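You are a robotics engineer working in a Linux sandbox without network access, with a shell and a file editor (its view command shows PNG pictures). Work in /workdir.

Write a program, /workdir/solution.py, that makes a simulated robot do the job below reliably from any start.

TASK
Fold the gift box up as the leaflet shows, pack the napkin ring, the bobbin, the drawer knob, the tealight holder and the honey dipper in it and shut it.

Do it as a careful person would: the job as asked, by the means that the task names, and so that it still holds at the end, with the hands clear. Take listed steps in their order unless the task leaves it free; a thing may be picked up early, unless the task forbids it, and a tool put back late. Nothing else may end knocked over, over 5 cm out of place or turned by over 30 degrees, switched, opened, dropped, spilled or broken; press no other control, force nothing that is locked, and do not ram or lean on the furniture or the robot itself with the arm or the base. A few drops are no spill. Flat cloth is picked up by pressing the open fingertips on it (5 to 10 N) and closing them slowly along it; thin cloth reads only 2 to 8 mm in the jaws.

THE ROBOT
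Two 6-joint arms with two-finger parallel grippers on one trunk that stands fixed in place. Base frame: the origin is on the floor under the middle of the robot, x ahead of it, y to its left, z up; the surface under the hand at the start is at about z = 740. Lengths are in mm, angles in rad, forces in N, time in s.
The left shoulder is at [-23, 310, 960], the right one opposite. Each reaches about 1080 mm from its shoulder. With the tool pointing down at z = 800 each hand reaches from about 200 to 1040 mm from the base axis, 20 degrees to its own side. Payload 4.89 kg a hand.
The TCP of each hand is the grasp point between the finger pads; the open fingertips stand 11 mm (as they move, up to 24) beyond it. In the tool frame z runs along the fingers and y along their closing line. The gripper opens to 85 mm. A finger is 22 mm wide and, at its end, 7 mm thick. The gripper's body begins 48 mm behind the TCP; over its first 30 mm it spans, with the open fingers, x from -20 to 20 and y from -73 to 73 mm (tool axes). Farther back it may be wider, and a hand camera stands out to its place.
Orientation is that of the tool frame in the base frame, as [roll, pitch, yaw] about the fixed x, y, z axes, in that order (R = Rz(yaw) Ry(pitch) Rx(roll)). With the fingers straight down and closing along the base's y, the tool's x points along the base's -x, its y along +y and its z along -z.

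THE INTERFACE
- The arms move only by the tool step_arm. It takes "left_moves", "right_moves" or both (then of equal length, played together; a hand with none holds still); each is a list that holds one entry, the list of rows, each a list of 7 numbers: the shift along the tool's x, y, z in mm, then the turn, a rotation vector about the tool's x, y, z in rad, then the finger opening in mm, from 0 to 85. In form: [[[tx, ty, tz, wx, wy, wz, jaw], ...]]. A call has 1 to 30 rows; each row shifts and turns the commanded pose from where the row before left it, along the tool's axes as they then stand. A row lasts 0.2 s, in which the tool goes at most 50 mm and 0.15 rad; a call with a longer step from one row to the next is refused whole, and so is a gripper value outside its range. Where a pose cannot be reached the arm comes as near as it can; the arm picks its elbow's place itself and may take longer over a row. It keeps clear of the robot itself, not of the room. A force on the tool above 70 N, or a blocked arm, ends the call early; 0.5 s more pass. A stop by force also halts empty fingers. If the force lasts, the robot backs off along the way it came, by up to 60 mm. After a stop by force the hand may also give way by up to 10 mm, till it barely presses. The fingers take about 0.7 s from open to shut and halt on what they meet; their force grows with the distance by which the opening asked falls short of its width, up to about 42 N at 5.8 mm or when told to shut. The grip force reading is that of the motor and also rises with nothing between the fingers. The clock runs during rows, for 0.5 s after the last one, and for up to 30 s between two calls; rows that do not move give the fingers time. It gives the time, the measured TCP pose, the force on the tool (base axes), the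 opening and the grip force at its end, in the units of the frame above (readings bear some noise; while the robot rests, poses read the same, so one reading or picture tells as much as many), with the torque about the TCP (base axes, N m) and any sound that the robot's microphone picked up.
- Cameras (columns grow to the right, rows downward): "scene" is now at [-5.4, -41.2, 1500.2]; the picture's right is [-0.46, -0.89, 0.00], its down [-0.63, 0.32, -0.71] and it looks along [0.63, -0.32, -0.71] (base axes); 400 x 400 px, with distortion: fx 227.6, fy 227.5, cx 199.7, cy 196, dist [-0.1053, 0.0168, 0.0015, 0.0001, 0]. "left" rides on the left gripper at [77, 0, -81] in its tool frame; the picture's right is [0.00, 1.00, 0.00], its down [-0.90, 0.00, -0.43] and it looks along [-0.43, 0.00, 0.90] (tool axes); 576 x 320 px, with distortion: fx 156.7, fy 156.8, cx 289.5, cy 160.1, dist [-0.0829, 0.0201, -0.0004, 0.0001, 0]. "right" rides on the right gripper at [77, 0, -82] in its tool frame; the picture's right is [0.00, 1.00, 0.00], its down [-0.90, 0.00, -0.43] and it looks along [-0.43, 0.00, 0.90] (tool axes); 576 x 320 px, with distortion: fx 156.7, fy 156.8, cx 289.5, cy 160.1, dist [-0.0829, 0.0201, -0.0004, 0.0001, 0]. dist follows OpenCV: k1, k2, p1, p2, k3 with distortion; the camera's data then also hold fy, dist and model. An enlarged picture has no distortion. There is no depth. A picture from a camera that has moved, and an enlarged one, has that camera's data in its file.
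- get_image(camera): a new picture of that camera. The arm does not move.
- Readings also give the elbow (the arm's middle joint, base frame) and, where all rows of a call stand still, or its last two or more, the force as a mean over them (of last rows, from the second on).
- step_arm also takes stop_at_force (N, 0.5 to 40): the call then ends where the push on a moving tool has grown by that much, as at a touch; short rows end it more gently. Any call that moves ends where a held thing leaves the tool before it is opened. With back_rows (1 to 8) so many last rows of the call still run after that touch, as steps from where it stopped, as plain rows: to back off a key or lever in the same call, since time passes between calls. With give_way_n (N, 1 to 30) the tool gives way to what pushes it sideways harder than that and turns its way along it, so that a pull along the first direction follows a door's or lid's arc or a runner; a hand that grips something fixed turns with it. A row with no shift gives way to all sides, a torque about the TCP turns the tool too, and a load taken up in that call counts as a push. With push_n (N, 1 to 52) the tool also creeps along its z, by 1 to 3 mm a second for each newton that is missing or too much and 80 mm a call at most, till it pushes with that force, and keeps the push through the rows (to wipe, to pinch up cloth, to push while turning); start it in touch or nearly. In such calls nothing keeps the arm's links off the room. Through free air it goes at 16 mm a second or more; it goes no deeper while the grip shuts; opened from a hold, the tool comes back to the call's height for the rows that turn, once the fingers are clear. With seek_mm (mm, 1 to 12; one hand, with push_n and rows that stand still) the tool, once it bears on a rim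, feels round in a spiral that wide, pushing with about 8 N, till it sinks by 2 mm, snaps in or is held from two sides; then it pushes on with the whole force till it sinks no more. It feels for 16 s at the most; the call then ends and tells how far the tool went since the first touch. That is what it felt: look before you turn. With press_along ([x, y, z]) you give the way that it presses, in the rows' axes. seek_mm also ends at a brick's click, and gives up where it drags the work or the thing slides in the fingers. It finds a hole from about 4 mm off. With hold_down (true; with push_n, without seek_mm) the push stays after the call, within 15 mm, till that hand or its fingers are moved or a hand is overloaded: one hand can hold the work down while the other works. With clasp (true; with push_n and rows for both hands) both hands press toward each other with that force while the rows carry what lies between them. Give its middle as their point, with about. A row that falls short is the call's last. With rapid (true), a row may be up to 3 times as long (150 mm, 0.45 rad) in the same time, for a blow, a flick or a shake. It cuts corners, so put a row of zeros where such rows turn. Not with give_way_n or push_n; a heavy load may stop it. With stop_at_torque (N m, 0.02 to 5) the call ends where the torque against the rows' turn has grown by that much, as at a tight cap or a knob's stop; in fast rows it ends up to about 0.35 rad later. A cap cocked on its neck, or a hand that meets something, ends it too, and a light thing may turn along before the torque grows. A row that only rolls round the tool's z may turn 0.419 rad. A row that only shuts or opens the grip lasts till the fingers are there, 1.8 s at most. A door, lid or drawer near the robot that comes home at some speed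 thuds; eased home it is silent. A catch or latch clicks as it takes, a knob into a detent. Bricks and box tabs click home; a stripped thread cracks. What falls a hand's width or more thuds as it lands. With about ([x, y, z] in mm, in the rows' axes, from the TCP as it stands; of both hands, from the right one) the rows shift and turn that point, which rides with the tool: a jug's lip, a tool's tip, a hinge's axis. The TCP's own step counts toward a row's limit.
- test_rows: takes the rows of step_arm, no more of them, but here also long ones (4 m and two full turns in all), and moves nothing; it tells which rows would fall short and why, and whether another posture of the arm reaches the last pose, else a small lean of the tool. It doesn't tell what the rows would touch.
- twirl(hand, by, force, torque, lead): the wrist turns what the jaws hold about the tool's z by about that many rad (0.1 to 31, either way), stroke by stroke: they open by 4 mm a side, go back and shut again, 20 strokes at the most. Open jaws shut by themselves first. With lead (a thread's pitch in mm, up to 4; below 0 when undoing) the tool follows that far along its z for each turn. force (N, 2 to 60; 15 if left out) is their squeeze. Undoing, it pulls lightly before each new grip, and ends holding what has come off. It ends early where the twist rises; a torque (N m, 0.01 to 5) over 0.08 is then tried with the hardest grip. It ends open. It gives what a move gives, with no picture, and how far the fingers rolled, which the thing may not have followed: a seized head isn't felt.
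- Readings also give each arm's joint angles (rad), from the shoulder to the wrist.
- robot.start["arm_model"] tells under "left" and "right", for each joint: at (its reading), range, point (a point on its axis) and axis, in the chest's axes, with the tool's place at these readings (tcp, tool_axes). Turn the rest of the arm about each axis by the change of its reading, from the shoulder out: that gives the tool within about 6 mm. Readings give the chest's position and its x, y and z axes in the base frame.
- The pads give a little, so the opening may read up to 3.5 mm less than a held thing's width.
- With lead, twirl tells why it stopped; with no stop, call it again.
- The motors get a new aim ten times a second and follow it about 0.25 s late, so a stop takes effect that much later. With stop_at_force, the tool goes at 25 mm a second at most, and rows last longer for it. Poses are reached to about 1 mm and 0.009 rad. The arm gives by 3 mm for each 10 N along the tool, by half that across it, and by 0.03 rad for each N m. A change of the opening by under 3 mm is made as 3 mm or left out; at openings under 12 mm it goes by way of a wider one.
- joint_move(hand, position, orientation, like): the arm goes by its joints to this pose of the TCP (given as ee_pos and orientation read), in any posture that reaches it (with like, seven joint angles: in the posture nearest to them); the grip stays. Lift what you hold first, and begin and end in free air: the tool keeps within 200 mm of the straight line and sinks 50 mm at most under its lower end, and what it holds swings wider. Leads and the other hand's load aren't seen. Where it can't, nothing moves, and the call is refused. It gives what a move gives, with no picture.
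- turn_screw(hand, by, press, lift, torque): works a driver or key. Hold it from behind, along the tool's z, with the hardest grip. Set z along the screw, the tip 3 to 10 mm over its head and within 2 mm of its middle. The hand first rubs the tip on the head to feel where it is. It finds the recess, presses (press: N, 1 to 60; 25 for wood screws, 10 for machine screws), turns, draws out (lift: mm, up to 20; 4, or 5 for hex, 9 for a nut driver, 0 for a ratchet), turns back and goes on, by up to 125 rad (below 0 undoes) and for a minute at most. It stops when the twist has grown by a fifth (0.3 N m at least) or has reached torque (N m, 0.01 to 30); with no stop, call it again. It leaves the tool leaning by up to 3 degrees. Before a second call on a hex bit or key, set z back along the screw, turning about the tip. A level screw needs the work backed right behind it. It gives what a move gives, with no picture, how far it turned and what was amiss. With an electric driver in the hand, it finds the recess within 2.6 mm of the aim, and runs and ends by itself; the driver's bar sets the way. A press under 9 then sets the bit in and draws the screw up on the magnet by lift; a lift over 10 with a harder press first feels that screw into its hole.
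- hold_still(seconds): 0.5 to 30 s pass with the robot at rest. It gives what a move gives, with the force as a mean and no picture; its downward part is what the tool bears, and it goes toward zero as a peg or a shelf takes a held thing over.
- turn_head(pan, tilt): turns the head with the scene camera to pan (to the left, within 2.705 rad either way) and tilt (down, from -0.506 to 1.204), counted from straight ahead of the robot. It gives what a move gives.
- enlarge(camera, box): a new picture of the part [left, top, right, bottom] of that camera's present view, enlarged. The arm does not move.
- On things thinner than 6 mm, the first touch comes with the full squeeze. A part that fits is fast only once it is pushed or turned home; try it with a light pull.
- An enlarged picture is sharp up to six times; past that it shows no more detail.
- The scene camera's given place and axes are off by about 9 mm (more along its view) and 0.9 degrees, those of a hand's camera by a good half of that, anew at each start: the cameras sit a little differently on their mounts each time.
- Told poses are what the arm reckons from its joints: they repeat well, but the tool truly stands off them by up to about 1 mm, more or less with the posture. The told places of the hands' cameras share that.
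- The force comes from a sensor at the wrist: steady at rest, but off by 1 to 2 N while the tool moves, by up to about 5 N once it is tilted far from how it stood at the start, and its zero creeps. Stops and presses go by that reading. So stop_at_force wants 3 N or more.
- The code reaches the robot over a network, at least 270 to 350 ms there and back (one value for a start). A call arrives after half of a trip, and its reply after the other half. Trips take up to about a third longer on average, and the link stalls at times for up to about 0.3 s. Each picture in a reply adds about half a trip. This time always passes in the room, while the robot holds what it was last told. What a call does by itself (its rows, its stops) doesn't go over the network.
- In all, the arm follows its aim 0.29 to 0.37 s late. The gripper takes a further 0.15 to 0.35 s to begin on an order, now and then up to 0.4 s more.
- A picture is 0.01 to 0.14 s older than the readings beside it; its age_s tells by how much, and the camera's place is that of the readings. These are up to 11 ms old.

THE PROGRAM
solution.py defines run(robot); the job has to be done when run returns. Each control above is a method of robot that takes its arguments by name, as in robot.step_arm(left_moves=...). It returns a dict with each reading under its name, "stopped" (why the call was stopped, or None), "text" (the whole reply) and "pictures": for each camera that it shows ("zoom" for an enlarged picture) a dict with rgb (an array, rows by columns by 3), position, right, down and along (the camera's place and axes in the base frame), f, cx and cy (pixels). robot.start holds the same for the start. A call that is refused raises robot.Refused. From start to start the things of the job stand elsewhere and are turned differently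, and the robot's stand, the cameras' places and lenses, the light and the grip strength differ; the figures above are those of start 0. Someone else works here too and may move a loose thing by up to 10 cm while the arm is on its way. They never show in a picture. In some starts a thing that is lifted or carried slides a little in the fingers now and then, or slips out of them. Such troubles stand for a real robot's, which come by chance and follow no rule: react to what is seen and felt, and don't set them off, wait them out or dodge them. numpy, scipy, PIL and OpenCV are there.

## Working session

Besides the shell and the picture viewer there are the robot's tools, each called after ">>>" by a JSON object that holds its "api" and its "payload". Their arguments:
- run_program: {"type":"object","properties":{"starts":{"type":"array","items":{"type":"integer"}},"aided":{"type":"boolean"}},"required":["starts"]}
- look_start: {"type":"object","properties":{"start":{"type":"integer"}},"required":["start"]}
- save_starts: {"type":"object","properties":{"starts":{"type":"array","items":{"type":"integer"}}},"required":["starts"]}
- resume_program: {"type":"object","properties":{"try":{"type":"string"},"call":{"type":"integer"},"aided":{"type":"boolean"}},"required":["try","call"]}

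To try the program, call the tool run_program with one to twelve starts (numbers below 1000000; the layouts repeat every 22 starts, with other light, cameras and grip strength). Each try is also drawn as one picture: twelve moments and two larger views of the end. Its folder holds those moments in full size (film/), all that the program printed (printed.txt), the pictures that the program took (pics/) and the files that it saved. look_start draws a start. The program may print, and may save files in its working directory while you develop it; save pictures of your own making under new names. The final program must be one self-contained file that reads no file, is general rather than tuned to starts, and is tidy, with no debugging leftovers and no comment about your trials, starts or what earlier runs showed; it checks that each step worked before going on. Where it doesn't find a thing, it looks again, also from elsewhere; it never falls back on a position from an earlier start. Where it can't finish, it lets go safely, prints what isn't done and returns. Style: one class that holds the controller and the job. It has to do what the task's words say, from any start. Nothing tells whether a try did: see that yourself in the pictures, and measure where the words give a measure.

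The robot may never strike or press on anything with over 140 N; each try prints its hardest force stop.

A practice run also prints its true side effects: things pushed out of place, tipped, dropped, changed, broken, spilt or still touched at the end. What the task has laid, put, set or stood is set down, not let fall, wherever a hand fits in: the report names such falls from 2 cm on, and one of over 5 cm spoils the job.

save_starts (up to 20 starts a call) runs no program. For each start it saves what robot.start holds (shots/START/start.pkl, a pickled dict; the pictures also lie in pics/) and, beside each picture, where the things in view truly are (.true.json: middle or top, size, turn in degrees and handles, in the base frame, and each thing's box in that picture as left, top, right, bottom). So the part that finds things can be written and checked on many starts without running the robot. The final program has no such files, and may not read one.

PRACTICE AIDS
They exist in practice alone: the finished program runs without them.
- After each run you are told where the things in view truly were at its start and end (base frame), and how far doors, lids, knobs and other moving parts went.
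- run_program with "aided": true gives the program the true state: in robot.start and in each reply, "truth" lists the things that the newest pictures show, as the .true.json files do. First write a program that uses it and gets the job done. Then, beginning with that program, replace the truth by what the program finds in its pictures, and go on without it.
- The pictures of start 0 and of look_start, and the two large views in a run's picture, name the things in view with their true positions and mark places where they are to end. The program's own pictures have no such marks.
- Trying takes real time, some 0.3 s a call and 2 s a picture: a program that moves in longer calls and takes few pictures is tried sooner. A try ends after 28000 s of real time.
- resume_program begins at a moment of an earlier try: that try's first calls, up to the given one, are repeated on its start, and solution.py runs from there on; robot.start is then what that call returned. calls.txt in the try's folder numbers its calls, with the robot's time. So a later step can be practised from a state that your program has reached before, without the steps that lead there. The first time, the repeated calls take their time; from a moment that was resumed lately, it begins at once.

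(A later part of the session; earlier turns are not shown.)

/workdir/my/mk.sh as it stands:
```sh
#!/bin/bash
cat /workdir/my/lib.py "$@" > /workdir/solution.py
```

>>> {"api": "run_program", "payload": {"starts": [1,16,4], "aided": true}}

```text
start 1: the program ran to its end; ended at 192 s after 109 calls; force stops 0; side effects: none; picture: runs/062_start1/film.png
truly, at the start (base frame, mm): gift box middle [645.0, 525.0, 742.0], turned 90.0 degrees; napkin ring middle [965.0, 378.0, 751.0], turned -121.0 degrees; gift box inside top [643.0, 525.0, 743.0], turned 90.0 degrees; bobbin middle [815.0, 161.0, 752.0], turned 18.0 degrees; drawer knob middle [1050.0, 190.0, 752.0], turned 20.0 degrees; tealight holder middle [887.0, 342.0, 751.0], turned -85.0 degrees; honey dipper middle [896.0, 135.0, 751.0], turned 70.0 degrees; gift box back wall middle [519.0, 526.0, 742.0], turned to -0.1 degrees (shut 90.0, open 0.0); gift box right back ear middle [520.0, 647.0, 742.0], turned to -0.0 degrees (shut 90.0, open 0.0); gift box lid middle [398.0, 527.0, 741.0], turned to 0.1 degrees (shut 90.0, open 0.0); gift box right lid wing middle [396.0, 638.0, 741.0], turned to 0.0 degrees (shut 90.0, open 0.0); gift box left back ear middle [519.0, 406.0, 742.0], turned to -0.0 degrees (shut 90.0, open 0.0); gift box right side middle [645.0, 646.0, 742.0], turned to -0.0 degrees (shut 90.0, open 0.0); gift box left lid wing middle [395.0, 416.0, 741.0], turned to 0.0 degrees (shut 90.0, open 0.0); gift box left side middle [644.0, 405.0, 742.0], turned to -0.0 degrees (shut 90.0, open 0.0); gift box lid flap middle [282.0, 527.0, 741.0], turned to -0.0 degrees (shut 90.0, open 0.0)
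truly, at the end (base frame, mm): gift box middle [667.0, 338.0, 742.0], turned 46.0 degrees; napkin ring middle [1015.0, 353.0, 751.0], turned -165.0 degrees; gift box inside top [666.0, 339.0, 743.0], turned 46.0 degrees; bobbin middle [940.0, 84.0, 752.0], turned -72.0 degrees; drawer knob middle [1050.0, 190.0, 752.0], turned 20.0 degrees; tealight holder middle [984.0, 269.0, 751.0], turned 4.0 degrees; honey dipper middle [896.0, 135.0, 751.0], turned 70.0 degrees; gift box back wall middle [576.0, 425.0, 742.0], turned to 0.0 degrees (shut 90.0, open 0.0); gift box right back ear middle [660.0, 512.0, 742.0], turned to 0.0 degrees (shut 90.0, open 0.0); gift box right side middle [751.0, 425.0, 742.0], turned to 0.0 degrees (shut 90.0, open 0.0); gift box lid middle [489.0, 509.0, 742.0], turned to -0.0 degrees (shut 90.0, open 0.0); gift box left back ear middle [493.0, 338.0, 742.0], turned to 0.1 degrees (shut 90.0, open 0.0); gift box right lid wing middle [564.0, 591.0, 742.0], turned to 0.0 degrees (shut 90.0, open 0.0); gift box left side middle [583.0, 251.0, 742.0], turned to 0.0 degrees (shut 90.0, open 0.0); gift box front wall middle [757.0, 251.0, 742.0], turned to 0.0 degrees (shut 90.0, open 0.0); gift box right front ear middle [842.0, 337.0, 742.0], turned to 0.0 degrees (shut 90.0, open 0.0)
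truly, parts that move: gift box back wall turns from 90 (shut) to 0 (open) degrees: -0.1 at the start, -0.1 to 0 on the way, 0 at the end; gift box right back ear turns from 90 (shut) to 0 (open) degrees: -0 at the start, -0 to -0 on the way, 0 at the end; gift box lid turns from 90 (shut) to 0 (open) degrees: 0.1 at the start, -0 to 0.1 on the way, -0 at the end; gift box right lid wing turns from 90 (shut) to 0 (open) degrees: 0 at the start, 0 to 0 on the way, 0 at the end; gift box left back ear turns from 90 (shut) to 0 (open) degrees: -0 at the start, -0 to 0.1 on the way, 0.1 at the end; gift box right side turns from 90 (shut) to 0 (open) degrees: -0 at the start, -0 to -0 on the way, 0 at the end; gift box left lid wing turns from 90 (shut) to 0 (open) degrees: 0 at the start, 0 to 0 on the way, 0 at the end; gift box left side turns from 90 (shut) to 0 (open) degrees: -0 at the start, -0 to -0 on the way, 0 at the end

start 16: the program ran to its end; ended at 106 s after 57 calls; force stops 0; side effects: none; picture: runs/062_start16/film.png
truly, at the start (base frame, mm): gift box middle [746.0, 207.0, 741.0], turned 53.0 degrees; napkin ring middle [1022.0, 186.0, 751.0], turned 85.0 degrees; gift box inside top [744.0, 208.0, 743.0], turned 53.0 degrees; bobbin middle [881.0, 124.0, 755.0], turned 32.0 degrees; drawer knob middle [991.0, 92.0, 752.0], turned -140.0 degrees; tealight holder middle [1112.0, 269.0, 751.0], turned -147.0 degrees; honey dipper middle [843.0, 25.0, 752.0], turned -35.0 degrees; gift box lid middle [548.0, 354.0, 741.0], turned to 0.0 degrees (shut 90.0, open 0.0); gift box right lid wing middle [612.0, 445.0, 741.0], turned to 0.0 degrees (shut 90.0, open 0.0); gift box back wall middle [645.0, 282.0, 741.0],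 turned to -0.0 degrees (shut 90.0, open 0.0); gift box right back ear middle [717.0, 378.0, 741.0], turned to 0.0 degrees (shut 90.0, open 0.0); gift box left lid wing middle [479.0, 267.0, 741.0], turned to 0.0 degrees (shut 90.0, open 0.0); gift box lid flap middle [455.0, 423.0, 741.0], turned to 0.0 degrees (shut 90.0, open 0.0); gift box left back ear middle [573.0, 185.0, 741.0], turned to 0.0 degrees (shut 90.0, open 0.0); gift box right side middle [818.0, 304.0, 741.0], turned to 0.0 degrees (shut 90.0, open 0.0); gift box left side middle [674.0, 110.0, 741.0], turned to 0.0 degrees (shut 90.0, open 0.0)
truly, at the end (base frame, mm): gift box middle [601.0, 267.0, 742.0], turned 45.0 degrees; napkin ring middle [1022.0, 186.0, 751.0], turned 85.0 degrees; gift box inside top [600.0, 268.0, 743.0], turned 45.0 degrees; bobbin middle [867.0, -55.0, 752.0], turned 76.0 degrees; drawer knob middle [991.0, 92.0, 752.0], turned -140.0 degrees; tealight holder middle [1112.0, 269.0, 751.0], turned -147.0 degrees; honey dipper middle [961.0, 313.0, 751.0], turned -37.0 degrees; gift box back wall middle [512.0, 355.0, 742.0], turned to -0.0 degrees (shut 90.0, open 0.0); gift box right back ear middle [597.0, 440.0, 742.0], turned to 0.0 degrees (shut 90.0, open 0.0); gift box right side middle [686.0, 352.0, 742.0], turned to -0.0 degrees (shut 90.0, open 0.0); gift box left back ear middle [427.0, 269.0, 742.0], turned to 0.0 degrees (shut 90.0, open 0.0); gift box lid middle [426.0, 440.0, 742.0], turned to 0.0 degrees (shut 90.0, open 0.0); gift box right lid wing middle [502.0, 521.0, 742.0], turned to 0.0 degrees (shut 90.0, open 0.0); gift box left side middle [516.0, 181.0, 742.0], turned to 0.0 degrees (shut 90.0, open 0.0); gift box front wall middle [691.0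, 178.0, 742.0], turned to -0.0 degrees (shut 90.0, open 0.0); gift box right front ear middle [776.0, 263.0, 742.0], turned to 0.0 degrees (shut 90.0, open 0.0)
truly, parts that move: gift box lid turns from 90 (shut) to 0 (open) degrees: 0 at the start, 0 to 0 on the way, 0 at the end; gift box right lid wing turns from 90 (shut) to 0 (open) degrees: 0 at the start, 0 to 0 on the way, 0 at the end; gift box back wall turns from 90 (shut) to 0 (open) degrees: -0 at the start, -0 to -0 on the way, -0 at the end; gift box right back ear turns from 90 (shut) to 0 (open) degrees: 0 at the start, 0 to 0 on the way, 0 at the end; gift box left lid wing turns from 90 (shut) to 0 (open) degrees: 0 at the start, 0 to 0 on the way, 0 at the end; gift box lid flap turns from 90 (shut) to 0 (open) degrees: 0 at the start, 0 to 0 on the way, 0 at the end; gift box left back ear turns from 90 (shut) to 0 (open) degrees: 0 at the start, 0 to 0 on the way, 0 at the end; gift box right side turns from 90 (shut) to 0 (open) degrees: 0 at the start, 0 to 0 on the way, -0 at the end

start 4: the program ran to its end; ended at 114 s after 65 calls; force stops 0; side effects: none; picture: runs/062_start4/film.png
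truly, at the start (base frame, mm): gift box middle [618.0, -180.0, 741.0], turned 22.0 degrees; napkin ring middle [668.0, -522.0, 751.0], turned -101.0 degrees; gift box inside top [617.0, -178.0, 743.0], turned 22.0 degrees; bobbin middle [820.0, -599.0, 752.0], turned 119.0 degrees; drawer knob middle [853.0, -504.0, 752.0], turned -8.0 degrees; tealight holder middle [693.0, -419.0, 751.0], turned -27.0 degrees; honey dipper middle [586.0, -500.0, 751.0], turned 117.0 degrees; gift box left back ear middle [459.0, -108.0, 741.0], turned to 0.0 degrees (shut 90.0, open 0.0); gift box left lid wing middle [421.0, 10.0, 741.0], turned to 0.0 degrees (shut 90.0, open 0.0); gift box back wall middle [571.0, -63.0, 741.0], turned to -0.0 degrees (shut 90.0, open 0.0); gift box lid middle [526.0, 49.0, 741.0], turned to 0.0 degrees (shut 90.0, open 0.0); gift box left side middle [506.0, -225.0, 741.0], turned to 0.0 degrees (shut 90.0, open 0.0); gift box right back ear middle [683.0, -18.0, 741.0], turned to 0.0 degrees (shut 90.0, open 0.0); gift box right lid wing middle [627.0, 93.0, 741.0], turned to 0.0 degrees (shut 90.0, open 0.0); gift box lid flap middle [482.0, 156.0, 741.0], turned to 0.0 degrees (shut 90.0, open 0.0); gift box right side middle [729.0, -135.0, 741.0], turned to 0.0 degrees (shut 90.0, open 0.0)
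truly, at the end (base frame, mm): gift box middle [562.0, -189.0, 742.0], turned 2.0 degrees; napkin ring middle [668.0, -522.0, 751.0], turned -101.0 degrees; gift box inside top [562.0, -187.0, 743.0], turned 2.0 degrees; bobbin middle [820.0, -599.0, 752.0], turned 119.0 degrees; drawer knob middle [853.0, -504.0, 752.0], turned -8.0 degrees; tealight holder middle [743.0, -479.0, 751.0], turned -27.0 degrees; honey dipper middle [596.0, -523.0, 751.0], turned 116.0 degrees; gift box back wall middle [558.0, -63.0, 741.0], turned to -0.0 degrees (shut 90.0, open 0.0); gift box right back ear middle [679.0, -60.0, 742.0], turned to 0.0 degrees (shut 90.0, open 0.0); gift box right side middle [682.0, -186.0, 742.0], turned to 0.0 degrees (shut 90.0, open 0.0); gift box lid middle [555.0, 57.0, 741.0], turned to 0.0 degrees (shut 90.0, open 0.0); gift box left back ear middle [438.0, -67.0, 742.0], turned to 0.0 degrees (shut 90.0, open 0.0); gift box right lid wing middle [666.0, 64.0, 742.0], turned to 0.0 degrees (shut 90.0, open 0.0); gift box left side middle [441.0, -192.0, 742.0], turned to 0.0 degrees (shut 90.0, open 0.0); gift box front wall middle [565.0, -315.0, 742.0], turned to 0.0 degrees (shut 90.0, open 0.0); gift box right front ear middle [686.0, -313.0, 742.0], turned to 0.0 degrees (shut 90.0, open 0.0)
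truly, parts that move: gift box left back ear turns from 90 (shut) to 0 (open) degrees: 0 at the start, 0 to 0 on the way, 0 at the end; gift box left lid wing turns from 90 (shut) to 0 (open) degrees: 0 at the start, 0 to 0 on the way, 0 at the end; gift box back wall turns from 90 (shut) to 0 (open) degrees: -0 at the start, -0 to -0 on the way, -0 at the end; gift box lid turns from 90 (shut) to 0 (open) degrees: 0 at the start, 0 to 0 on the way, 0 at the end; gift box left side turns from 90 (shut) to 0 (open) degrees: 0 at the start, 0 to 0 on the way, 0 at the end; gift box right back ear turns from 90 (shut) to 0 (open) degrees: 0 at the start, 0 to 0 on the way, 0 at the end; gift box right lid wing turns from 90 (shut) to 0 (open) degrees: 0 at the start, 0 to 0 on the way, 0 at the end; gift box lid flap turns from 90 (shut) to 0 (open) degrees: 0 at the start, 0 to 0 on the way, 0 at the end
```

```bash
cd /workdir; ls runs | tail -8; for s in 1 16 4; do echo "== $s"; cat runs/062_start$s/log.txt | cut -c1-220 | tail -60; done
```

```text
061_start3
061_start4
061_start5
061_start6
061_start7
062_start1
062_start16
062_start4
== 1
== survey  #0 t=0 cpu=0
   fit [5, 7, 9, 11, 13, 15, 16] ok [(488, 503), (415, 439), (394, 417), (501, 512), (230, 232), (165, 169), (155, 186)] [0.2 0.2 0.1] d[-2.3 -0.6] 0.0 |
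things [1.7 0.8 0.8 1.8 1.6] #18 31.5 d[-2.2 -0.5] 0.1 
   found ('honey ', array([-3.2,  1.6])) ('tealig', array([-1.6,  3.1])) ('napkin', array([1., 2.])) ('bobbin', array([-0.9, -0.7])) ('drawer', array([-2. ,  4.6]))
(array([0.7, 0.7, 0. ]), 622.0) [644.1 527.6 739.3] {'left': array([-0.6,  1.7, -0.2, -0. ,  0. ,  0. ]), 'right': array([-9.8, -1.8,  1.5, -0. ,  0. , -0. ]), 'scene': array([-1. , -2.9,  1.1,  0. , -0. ,  0. ])}
== place  #18 t=32 cpu=6
moves [('drag', array([ 53.1, -53.1,  -0. ])), ('swing', (286, -24.0)), ('drag', array([58.4, 58.4,  0. ])), ('swing', (286, -20.677662543452556))] #18 31.5 d[-2.2 -0.5] 0.1 
refind tealight holder 3.5 [0.5439258787270693] #20 36.1 L [-179.7 -244.9  100. ] F [ 0  0 -1] j79 d[-2.2 -0.5] 0.1 
lifted   #23 43.5 L [-179.6 -245.3  110.5] F [ 0  0 -1] j54 d[-2.2 -0.5] 0.1 
down     #26 49.6 L [-252.9 -340.1   28.1] F [0 0 0] j54 d[-2.3 -0.5] 0.2 
set (array([-254.7, -342.1,   13. ]), 0.3223374565474586) #28 53.4 L [-252.9 -340.   104.4] F [0 0 0] j85 d[-2.3 -0.5] 0.2 
refind bobbin 2.4 [0.4079416784679961] #30 56.1 L [-369.9 -174.4  106.5] F [1 1 0] j57 d[-2.3 -0.5] 0.2 
lifted   #33 63.0 L [-369.  -174.1  110.4] F [ 1  1 -1] j32 d[-2.3 -0.5] 0.2 
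down     #36 69.2 L [-443.9 -294.5   28.3] F [ 0 -1  2] j32 d[-2.4 -0.4] 0.3 
set (array([-440.7, -297.4,   13. ]), 90.32233745654746) #38 73.2 L [-444.1 -294.7  108.5] F [0 0 0] j85 d[-2.4 -0.4] 0.3 
refind napkin ring 0.6 [0.9048857489985888] #40 76.0 L [-148.4 -322.4  102.9] F [0 0 1] j68 d[-2.2 -0.5] 0.1 
lifted   #43 82.7 L [-149.  -321.8  109.3] F [1 0 0] j44 d[-2.2 -0.5] 0.1 
down     #46 88.3 L [-172.5 -369.7   27.5] F [0 0 2] j44 d[-2.3 -0.5] 0.2 
set (array([-171.1, -371.6,   13. ]), -44.67766254345254) #48 91.9 L [-172.8 -370.1  106.9] F [1 0 0] j85 d[-2.3 -0.5] 0.2 
   fit [50, 51] FAILED [(222, 246), (7, 39)] [0.5 0.2 0.1] d[-2.2 -0.5] 0.1 |
   fit [53] ok [(471, 486)] [0.5 0.3 0.1] d[-2.3 -1.2] -0.1 |
   fit [55] ok [(471, 485)] [0.5 0.3 0.1] d[-2.2 -1.3] -0.1 |
moves [('drag', array([ 53.4, -53.4,  -0. ])), ('swing', (286, -24.0)), ('drag', array([58.9, 58.9,  0. ])), ('swing', (286, -20.72279837777654))] #55 101.5 d[-2.2 -1.3] -0.1 
   fit [57, 58] ok [(168, 185), (9, 37)] [0.5 0.3 0.1] d[-2.4 -1.3] 0.1 |
   fit [64] ok [(452, 469)] [0.5 0.3 0.1] d[-2.2 -1.5] -0.1 |
moves [('swing', (286, -24.0)), ('drag', array([51.4, 51.4,  0. ])), ('swing', (286, -18.765199583769373))] #64 115.2 d[-2.2 -1.5] -0.1 
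   fit [66, 67] ok [(120, 138), (84, 90)] [0.5 0.2 0.1] d[-1.7 -1.4] -0.0 |
   fit [73] ok [(473, 487)] [0.4 0.3 0.1] d[-2.1 -2. ] -0.1 |
moves [('drag', array([53., 53.,  0.])), ('swing', (286, -19.304905503364466))] #73 134.8 d[-2.1 -2. ] -0.1 
   fit [75, 76] ok [(168, 191), (187, 204)] [0.4 0.3 0.1] d[-2.7 -1.6] -0.0 |
   fit [82] ok [(488, 499)] [0.4 0.3 0.1] d[-1.8 -2.1] 0.0 |
moves [('drag', array([14.7, 14.7,  0. ])), ('swing', (286, -22.541952168604553))] #82 148.4 d[-1.8 -2.1] 0.0 
   fit [84, 85] ok [(160, 184), (173, 194)] [0.5 0.3 0.1] d[-2.4 -1.3] -0.0 |
   fit [91] ok [(496, 508)] [0.4 0.3 0.1] d[-1.6 -2.1] 0.0 |
moves [('swing', (286, -23.33821127457861))] #91 161.3 d[-1.6 -2.1] 0.0 
   fit [93, 94] ok [(125, 141), (182, 190)] [0.5 0.3 0.1] d[-1.7 -0.8] -0.1 |
   fit [100] ok [(501, 519)] [0.4 0.4 0.1] d[-1.1 -2.5] -0.0 |
moves [('drag', array([-7.6, 16.9,  0. ]))] #100 179.0 d[-1.1 -2.5] -0.0 
   fit [102, 103] ok [(158, 186), (163, 215)] [0.3 0.4 0.1] d[-1.4 -1.4] -0.4 |
   fit [109] ok [(488, 501)] [0.4 0.4 0.1] d[-1.1 -2.4] -0.0 |
moves [] #109 191.4 d[-1.1 -2.4] -0.0 
== placed  #109 t=191 cpu=9
depth [89.88420783774268, 84.89688437876362]
== 16
== survey  #0 t=0 cpu=1
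   fit [5, 7, 9, 11, 13, 15, 16] ok [(480, 510), (331, 358), (368, 411), (506, 521), (378, 421), (391, 436), (371, 377)] [0.2 0.1 0.1] d[0.1 1. ] -0.1 |
things [0.3 0.7 0.6 0.7 0.8] #18 30.6 L [  55.4 -219.1  237.7] F [-1 -1  1] j85 d[0.1 1.1] 0.1 
   found ('honey ', array([1.1, 1.1])) ('tealig', array([-0.4, -0.6])) ('napkin', array([ 1.1, -0.1])) ('bobbin', array([ 2.9, -0.9])) ('drawer', array([ 1.8, -1. ]))
(array([0.7, 0.7, 0. ]), 520.0) [746.4 205.9 740.2] {'left': array([ 0.6,  0.1,  3.2, -0. , -0. , -0. ]), 'right': array([-2.7,  1.3, -4.9,  0. , -0. ,  0. ]), 'scene': array([-3.3, -6.9,  4.2,  0. , -0. ,  0. ])}
== place  #18 t=31 cpu=6
moves [('drag', array([-126.1,   92.8,    0. ])), ('swing', (286, -8.42210084644961))] #18 30.6 L [  55.4 -219.1  237.7] F [-1 -1  1] j85 d[0.1 1.1] 0.1 
refind bobbin 7.6 [0.6461717644322335] #20 34.1 L [  15.4 -159.5  104.7] F [-1  0  0] j57 d[0.1 1.1] 0.1 
refind bobbin 2.1 [0.540588065888567] #22 36.8 L [  11.8 -156.9  106.7] F [0 0 0] j57 d[0.1 1.1] 0.1 
lifted   #25 44.2 L [  12.2 -156.3  111.2] F [-1  0  0] j32 d[0.1 1.1] 0.1 
down     #28 50.3 L [-139.4 -254.3   28.7] F [0 0 3] j32 d[0.1 1.1] 0.1 
set (array([-137. , -254.6,   13. ]), 36.577899153550405) #30 54.0 L [-138.8 -254.6  109.1] F [-1  0  1] j85 d[0.1 1.1] 0.1 
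refind honey dipper 1.3 [0.3237633167947398] #32 56.6 L [ -86.1 -186.   106.9] F [-1  1  1] j47 d[0.1 1.1] 0.1 
lifted   #35 63.6 L [ -86.3 -185.8  109.2] F [-1  0  0] j14 d[0.1 1.1] 0.1 
down     #38 69.7 L [ 213.8 -109.6   29.5] F [-1  1  2] j14 d[0.1 1.1] 0.1 
set (array([ 215.1, -110.7,   13. ]), 87.91809385569884) #40 74.1 L [ 213.1 -109.7  108.6] F [0 0 0] j85 d[0.1 1.1] 0.1 
   fit [42, 43] ok [(163, 170), (198, 198)] [0.3 0.4 0.1] d[ 0.2 -0.4] 0.1 |
   fit [49] ok [(498, 513)] [0.4 0.3 0.1] d[0.3 0. ] 0.0 |
moves [('swing', (286, -7.924189537751914))] #49 90.5 d[0.3 0. ] 0.0 
   fit [51, 52] ok [(121, 136), (221, 223)] [0.3 0.3 0.1] d[1.7 0.2] 0.1 |
   fit [57] ok [(513, 527)] [0.4 0.4 0.1] d[0.4 0.3] -0.2 |
moves [] #57 105.2 d[0.4 0.3] -0.2 
== placed  #57 t=105 cpu=8
depth [93.10635867160352, 91.43068483101683]
== 4
== survey  #0 t=0 cpu=1
   fit [5, 7, 9, 11, 13, 15, 16] ok [(512, 540), (349, 393), (360, 398), (468, 490), (364, 385), (316, 346), (436, 509)] [0.1 0.2 0.1] d[ 0.  -0.2] 0.1 |
things [0.6 0.6 1.  0.9 1.1] #18 28.3 d[-0.  -0.2] 0.0 
   found ('honey ', array([-0.5,  1.9])) ('tealig', array([-0.5,  0.2])) ('napkin', array([0.1, 0.9])) ('bobbin', array([-0.3,  1.1])) ('drawer', array([-0.7,  0.5]))
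(array([1., 0., 0.]), 472.0) [ 617.7 -179.6  738.3] {'left': array([ 4.9,  6.7, -5.8,  0. , -0. ,  0. ]), 'right': array([ 2.2,  1.2,  7.2,  0. ,  0. , -0. ]), 'scene': array([-2.8,  2.9,  2.6, -0. , -0. , -0. ])}
== place  #18 t=28 cpu=6
moves [('drag', array([48.8,  0. ,  0. ])), ('swing', (286, -21.843630656071696)), ('drag', array([ 0. , 15.1,  0. ]))] #18 28.3 d[-0.  -0.2] 0.0 
refind tealight holder 2.4 [0.45143984058110487] #20 31.7 R [ -19.8 -249.4   98.1] F [0 0 0] j79 d[ 0.  -0.2] 0.0 
lifted   #23 38.6 R [ -19.9 -249.7  108.4] F [ 0 -1 -1] j55 d[ 0.  -0.2] 0.0 
down     #26 44.5 R [   5.6 -324.4   25.8] F [ 1 -1  2] j55 d[-0.1 -0.3] 0.1 
set (array([   3.2, -324.9,   13. ]), 23.15636934392829) #28 48.9 R [   5.  -324.7  102.1] F [ 0 -1  0] j85 d[-0.1 -0.3] 0.1 
refind honey dipper 3.4 [0.3175636613789773] #30 51.8 R [-148.8 -283.3  106.6] F [ 1 -1  0] j47 d[-0.1 -0.3] 0.1 
lifted   #33 58.9 R [-148.4 -283.5  109.3] F [ 1 -1  0] j14 d[-0.1 -0.3] 0.1 
down     #36 64.6 R [-148.2 -308.1   26.3] F [ 0 -1  1] j14 d[-0.1 -0.3] 0.1 
set (array([-147.5, -311.7,   13. ]), 94.72141946905036) #38 69.0 R [-148.2 -308.2  109. ] F [ 0 -1  0] j85 d[-0.1 -0.3] 0.1 
   fit [40, 41] ok [(473, 486), (164, 182)] [0.2 0.5 0.1] d[-1.1  0.8] -0.2 |
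   fit [47] ok [(467, 490)] [0.3 0.4 0.1] d[-1.  -0.2] 0.0 |
moves [('swing', (286, -24.0)), ('drag', array([ 8.7, 17.9,  0. ]))] #47 82.4 d[-1.  -0.2] 0.0 
   fit [49, 50] ok [(530, 547), (80, 137)] [0.2 0.4 0.1] d[-1.5  0.7] -0.3 |
   fit [56] ok [(422, 510)] [0.4 0.5 0.1] d[-0.7 -0.4] 0.0 |
moves [('drag', array([ 9. , 20.9,  0. ]))] #56 100.7 d[-0.7 -0.4] 0.0 
   fit [58, 59] ok [(364, 376), (117, 183)] [0.3 0.5 0.1] d[-1.1  1.4] -0.2 |
   fit [65] ok [(424, 495)] [0.3 0.5 0.1] d[-0.8 -0.2] -0.0 |
moves [] #65 113.4 d[-0.8 -0.2] -0.0 
== placed  #65 t=113 cpu=8
depth [90.39779895212064, 83.99013509995098]
```

```bash
cd /workdir/src; wc -l *.py; cat mk.sh; cat a_head.py
```

```text
  281 a_head.py
  233 a_see.py
  293 b_motion.py
  196 c_eyes.py
  240 c_fold.py
  223 d_move.py
   63 dev.py
   28 mock.py
    6 x25.py
 1563 total
#!/bin/bash
cd /workdir/src; cat a_head.py a_see.py b_motion.py $(ls c_*.py d_*.py e_*.py 2>/dev/null) dev.py "$@" > /workdir/solution.py; python3 -m py_compile /workdir/solution.py
"""Folds a mailer box from its flat blank, packs five wooden things in it and shuts it.

Lengths are in mm. The box's frame has its origin under the middle of the base, x toward the right
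side (away from the robot), y toward the lid and z up. A pose is (TCP, tool axes, opening).
"""
import functools
import itertools
import re

import cv2
import numpy as np
from scipy.optimize import linear_sum_assignment
from scipy.spatial.transform import Rotation

HANDS = ("left", "right")
OTHER = {"left": "right", "right": "left"}
SIDE = {"left": -1, "right": 1}
X, Y, UP = np.eye(3)
JOINT_LOW = np.array([-2.967, -1.658, 0.035, -1.152, 0.3, -3.054])
JOINT_HIGH = np.array([2.967, 1.955, 2.862, 4.765, 2.85, 3.054])
TIP = 23.8      # from the TCP to the end of the shut fingers
CARD = 3.0
CAMERA, SIGHT = np.array([77, 0, -81]), np.array([-0.28, 0, 0.96])    # a hand's camera and its picture's middle
FRAMING = {"left": [60, 0, 516, 253], "right": [60, 0, 516, 253], "scene": [20, 20, 380, 380]}
# The views of the flat blank for each hand: where along it, from how far, which way, and the way of the picture's width.
SURVEY = ((90, 400, (0, 0, -1), (0, 1, 0)), (-120, 330, (0, 0, -1), (0, -1, 0)), (100, 230, (0.5, 0, -1), (0, -1, 0)))


def mirrored(outline):
    return [(-x, y) for x, y in outline]


def symmetric(half):
    return half + mirrored(half)[::-1]


# The blank: for each panel its parent, a point of its crease, the way it lies from there, and its outline.
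FRONT_EAR = [(100.2, -98), (100.2, -158.3), (132.6, -158.3), (142.7, -139), (142.7, -98)]
BACK_EAR = [(100.2, 98), (100.2, 154), (132.6, 154), (142.7, 134.5), (142.7, 98)]
WALL = [(96.5, -98), (144.6, -98), (144.6, 98), (96.5, 98)]
WING = [(92, 156), (107, 162.5), (121, 177), (132.2, 199.5), (132.2, 321.5), (92, 336.5)]
PANELS = {
    "base": (None, (0, 0), (0, 1), symmetric([(96.5, -101.7), (96.5, 101.7)])),
    "right side": ("base", (96.5, 0), (1, 0), WALL),
    "left side": ("base", (-96.5, 0), (-1, 0), mirrored(WALL)),
    "right front ear": ("right side", (120, -98), (0, -1), FRONT_EAR),
    "left front ear": ("left side", (-120, -98), (0, -1), mirrored(FRONT_EAR)),
    "right back ear": ("right side", (120, 98), (0, 1), BACK_EAR),
    "left back ear": ("left side", (-120, 98), (0, 1), mirrored(BACK_EAR)),
    "front wall": ("base", (0, -101.7), (0, -1), symmetric([(96.5, -101.7), (96.5, -149.5)])),
    "wall top": ("front wall", (0, -149.5), (0, -1), symmetric([(93.5, -149.5), (93.5, -156.2)])),
    "inner wall": ("wall top", (0, -156.2), (0, -1), symmetric([(93.5, -156.2), (91.4, -202.8)])),
    "back wall": ("base", (0, 101.7), (0, 1), symmetric([(96.5, 101.7), (96.5, 149.6)])),
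    "lid": ("back wall", (0, 149.6), (0, 1), symmetric([(92, 149.6), (92, 342.6)])),
    "right lid wing": ("lid", (92, 250), (1, 0), WING),
    "left lid wing": ("lid", (-92, 250), (-1, 0), mirrored(WING)),
    "lid flap": ("lid", (0, 342.6), (0, 1), symmetric([(87, 342.6), (76.5, 383)])),
}
# The things to pack, in that order: length, width, brightness and warmth of colour, and the place for each in the box.
THINGS = {"honey dipper": (123, 23, 310, 0.19), "tealight holder": (55, 55, 350, 0.18), "napkin ring": (44, 44, 235, 0.26),
          "bobbin": (33, 33, 450, 0.11), "drawer knob": (34, 34, 215, 0.12)}
SLOTS = {"honey dipper": (0, 64), "tealight holder": (-42, 10), "napkin ring": (42, 12), "bobbin": (-28, -46), "drawer knob": (36, -44)}

# Where the holding hand may press, by the part of the box.
BASE_SPOTS = list(itertools.product((-50, -20, 20, 50), (-70, -25, 25, 70)))
REAR_SPOTS = list(itertools.product((-40, 0, 40), (20, 50, 75)))
FRONT_SPOTS = list(itertools.product((-40, 0, 40), (-45, -15)))
LID_SPOTS = list(itertools.product((-50, -20, 20, 50), (185, 225, 265, 305)))


class Trouble(Exception):
    """A step could not be done."""


def unit(v):
    v = np.asarray(v, float)
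    return v / np.linalg.norm(v, axis=-1, keepdims=True)


def sin(degrees):
    return np.sin(np.radians(degrees))


def cos(degrees):
    return np.cos(np.radians(degrees))


def level(heading):
    return np.array([cos(heading), sin(heading), 0])


def heading_of(v):
    return np.degrees(np.arctan2(v[1], v[0]))


def wrapped(degrees):
    return (degrees + 180) % 360 - 180


def turn(axis, degrees):
    return Rotation.from_rotvec(np.asarray(axis, float) * np.radians(degrees)).as_matrix()


def tool_axes(z, x=None, y=None):
    """Tool axes with the fingers along z, and x or y as near as can be to the one given."""
    z = unit(z)
    x = unit(np.cross(y, z)) if x is None else unit(x - z * (x @ z))
    return np.column_stack([x, np.cross(z, x), z])


def leaning(heading, tilt, spin=0):
    """Tool axes for a hand that leans toward a heading; at spin 0 its camera is on top."""
    toward = level(heading)
    return tool_axes(-cos(tilt) * UP - sin(tilt) * toward, x=sin(tilt) * UP - cos(tilt) * toward) @ turn(UP, spin)


def tip_length(jaw):
    return np.interp(jaw, [0, 20, 40, 60, 72, 85], [TIP, 24.1, 22.7, 18.9, 15.5, 10.8])


def touching(point, axes, way=-UP):
    """The pose in which the shut fingers' foremost edge, seen along way, is at the point."""
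    corner = axes @ (np.clip(5 * way @ axes, -1, 1) * [11, 7, 0] + [0, 0, TIP])
    return point - corner, axes, 0


def contact(pose):
    """Where shut fingers in this pose touch a level face."""
    return 2 * pose[0] - touching(pose[0], pose[1])[0]


def shifted(pose, shift):
    return (pose[0] + shift, *pose[1:])


def hover(pose, height=75):
    """The pose lifted until the fingertips are that high over the table."""
    place, axes, jaw = pose
    tip = place[2] + tip_length(jaw) * axes[2, 2] - 11 * abs(axes[2, 0]) - (7 + jaw / 2) * abs(axes[2, 1])
    return shifted(pose, max(0, height - tip) * UP)


def crease_of(name, folds=None, along=0):
    """A point of a panel's crease, the way the panel lies when unfolded and the way it folds to."""
    parent, point, way, _ = PANELS[name]
    rotation, shift = panel_frames(folds or {})[parent]
    point = np.array([*point + along * np.abs(way[::-1]), CARD / 2])
    return rotation @ point + shift, rotation @ [*way, 0], rotation @ UP


def pushing(crease, radius, angles, axes):
    """Poses in which shut fingers bear on a panel's outer face as it stands at these angles."""
    point, out, up = crease
    normals = [cos(a) * up - sin(a) * out for a in angles]
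    return [touching(point + radius * (cos(a) * out + sin(a) * up) - CARD / 2 * normal, axes, normal)
            for a, normal in zip(angles, normals)]


def beside(crease, axes, far, high):
    """The pose of upright shut fingers whose inner lower edge is so far out from a crease and so high."""
    return crease[0] + crease[1] * (far + 11) + UP * (high + TIP), axes, 0


def between(start, poses, step):
    """The poses with others between them, so that no row is longer than step."""
    path = []
    for pose in poses:
        twist = Rotation.from_matrix(start[1].T @ pose[1]).as_rotvec()
        rows = max(1, int(np.ceil(max(np.linalg.norm(pose[0] - start[0]) / step, np.linalg.norm(twist) / 0.14))))
        for k in np.arange(1, rows + 1) / rows:
            path.append((start[0] + k * (pose[0] - start[0]), start[1] @ Rotation.from_rotvec(k * twist).as_matrix(), pose[2]))
        start = pose
    return path


def panel_frames(folds):
    """For each panel the turn and shift that take it from the flat blank to its place in the box's frame."""
    frames = {None: (np.eye(3), np.zeros(3))}
    for name, (parent, crease, way, _) in PANELS.items():
        rotation, shift = frames[parent]
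        own = turn([way[1], -way[0], 0], folds.get(name, 0))
        crease = np.array([*crease, CARD / 2])
        frames[name] = rotation @ own, shift + rotation @ (crease - own @ crease)
    return frames


def outline_of(name, frames, height=CARD / 2):
    rotation, shift = frames[name]
    return np.array([(x, y, height) for x, y in PANELS[name][3]]) @ rotation.T + shift


def shoulder(hand):
    return np.array([60.0, -420.0 * SIDE[hand], 960.0])


def joints_for(hand, poses):
    """Joint angles with the elbow up for each pose; NaN where it is out of reach."""
    side = SIDE[hand]
    place, axes = np.array([p[0] for p in poses]), np.array([p[1] for p in poses])
    along = axes[:, :, 2]
    wrist = place - 242 * along - shoulder(hand)
    with np.errstate(invalid="ignore"):
        pan = np.arctan2(wrist[:, 1], wrist[:, 0]) - np.arcsin(134 * side / np.hypot(wrist[:, 0], wrist[:, 1]))
        out = np.outer(np.cos(pan), X) + np.outer(np.sin(pan), Y)
        across = np.cross(UP, out)
        link = unit(np.cross(along, across))
        far, high = ((wrist - 100 * link) * out).sum(1), (wrist - 100 * link)[:, 2]
        elbow = np.arccos((far ** 2 + high ** 2 - 425 ** 2 - 392 ** 2) / (2 * 425 * 392))
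    lift = np.arctan2(far, high) - np.arctan2(392 * np.sin(elbow), 425 + 392 * np.cos(elbow))
    pitch = (lift + elbow + np.arctan2(link[:, 2], (link * out).sum(1)) + 1.3) % (2 * np.pi) - 1.3
    yaw = np.arccos(np.clip(side * (along * across).sum(1), -1, 1))
    roll = side * np.arctan2((link * axes[:, :, 1]).sum(1), -(link * axes[:, :, 0]).sum(1))
    return np.column_stack([side * pan, lift, elbow, pitch, yaw, roll])


RADII = np.array([60, 50, 55, 38, 40, 40, 40, 40, 27, 24, 19, 16, 16, 11, 11], float)
GRIPPER, FINGERS = 7, 13    # where these parts begin among an arm's capsules


def arm_shape(hand, q, jaw=0):
    """TCP, tool axes and the ends of the capsules that enclose the arm, for each row of joint angles."""
    side, q = SIDE[hand], np.atleast_2d(q)[:, :, None]
    out = np.cos(side * q[:, 0]) * X + np.sin(side * q[:, 0]) * Y
    across = side * np.cross(UP, out)
    upper, fore = (np.sin(a) * out + np.cos(a) * UP for a in (q[:, 1], q[:, 1] + q[:, 2]))
    pitch = q[:, 3] - q[:, 1] - q[:, 2]
    link = np.cos(pitch) * out + np.sin(pitch) * UP
    z = np.cos(q[:, 4]) * across + np.sin(q[:, 4]) * (np.sin(pitch) * out - np.cos(pitch) * UP)
    x = side * np.cross(link, z) * np.sin(q[:, 5]) - link * np.cos(q[:, 5])
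    y = np.cross(z, x)
    root = shoulder(hand) + 138 * across
    elbow = root - 131 * across + 425 * upper
    first = elbow + 392 * fore
    second = first + 127 * across
    wrist = second + 100 * link
    tcp = wrist + 242 * z
    half, tip = np.reshape(jaw, (-1, 1)) / 2, np.reshape(tip_length(jaw), (-1, 1))

    def at(a, b, c):
        return tcp + a * x + b * y + c * z
    ends = [(root - 100 * across, root + 20 * across), (root, root + 400 * upper),
            (elbow + 20 * across, elbow + 140 * across), (elbow, first), (first - 20 * across, second),
            (second - 10 * link, wrist + 10 * link), (wrist - 20 * z, wrist + 100 * z),
            (at(0, 0, -142), at(0, 0, -88)), (at(45, 0, -108), at(81, 0, -99)),
            (at(-38, -12, -106), at(-38, 12, -106)), (at(0, -47, -66), at(0, 47, -66))]
    ends += [(at(0, k * (half + 14), tip - 47), at(0, k * (48 + half / 4), -62)) for k in (-1, 1)]
    ends += [(at(0, k * (half + 1), tip - 10), at(0, k * (half + 6), tip - 40)) for k in (-1, 1)]
    return tcp, np.stack([x, y, z], -1), np.array(ends).transpose(2, 0, 1, 3)


def gaps(ends, radii, others, other_radii):
    """Least gap between two sets of capsules, (..., n, 2, 3) and (..., m, 2, 3)."""
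    a, b = ends[..., :, None, :, :], others[..., None, :, :, :]
    u, v, w = a[..., 1, :] - a[..., 0, :], b[..., 1, :] - b[..., 0, :], a[..., 0, :] - b[..., 0, :]
    uu, vv, uv, uw, vw = (np.einsum("...i,...i", p, q) for p, q in ((u, u), (v, v), (u, v), (u, w), (v, w)))
    s = np.clip((uv * vw - uw * vv) / (uu * vv - uv * uv + 1e-3), 0, 1)
    t = np.clip((uv * s + vw) / (vv + 1e-6), 0, 1)
    s = np.clip((uv * t - uw) / (uu + 1e-6), 0, 1)
    apart = np.linalg.norm(w + u * s[..., None] - v * t[..., None], axis=-1)
    return (apart - radii[:, None] - other_radii).min((-1, -2))




def joint_course(hand, stops):
    """Joint angles, row by row, through joint-space stops, easing in and out of each leg."""
    rows = []
    for a, b in zip(stops, stops[1:]):
        tcp, axes, _ = arm_shape(hand, np.linspace(a, b, 9))
        twist = Rotation.from_matrix(axes[:-1].transpose(0, 2, 1) @ axes[1:]).magnitude().max()
        span = 8 * max(np.linalg.norm(np.diff(tcp, axis=0), axis=1).max() / 100, twist / 0.42)
        count = int(np.ceil(max(1.25 * span, np.sqrt(4 * span), 1)))
        speed = np.minimum(1, 5 * np.minimum(np.arange(count) + 0.5, np.arange(count)[::-1] + 0.5) / count)
        rows += list(a + np.outer(np.cumsum(speed) / speed.sum(), b - a))
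    return np.array(rows)


LOOKING = [leaning(*angles) for angles in itertools.product(range(0, 360, 30), (0, 15, 30, 45, 60), range(0, 360, 45))]
HOLDING = [leaning(*angles) for angles in itertools.product(range(0, 360, 20), (25, 35, 45), (0, 35, -35, 90, -90, 180))]
```

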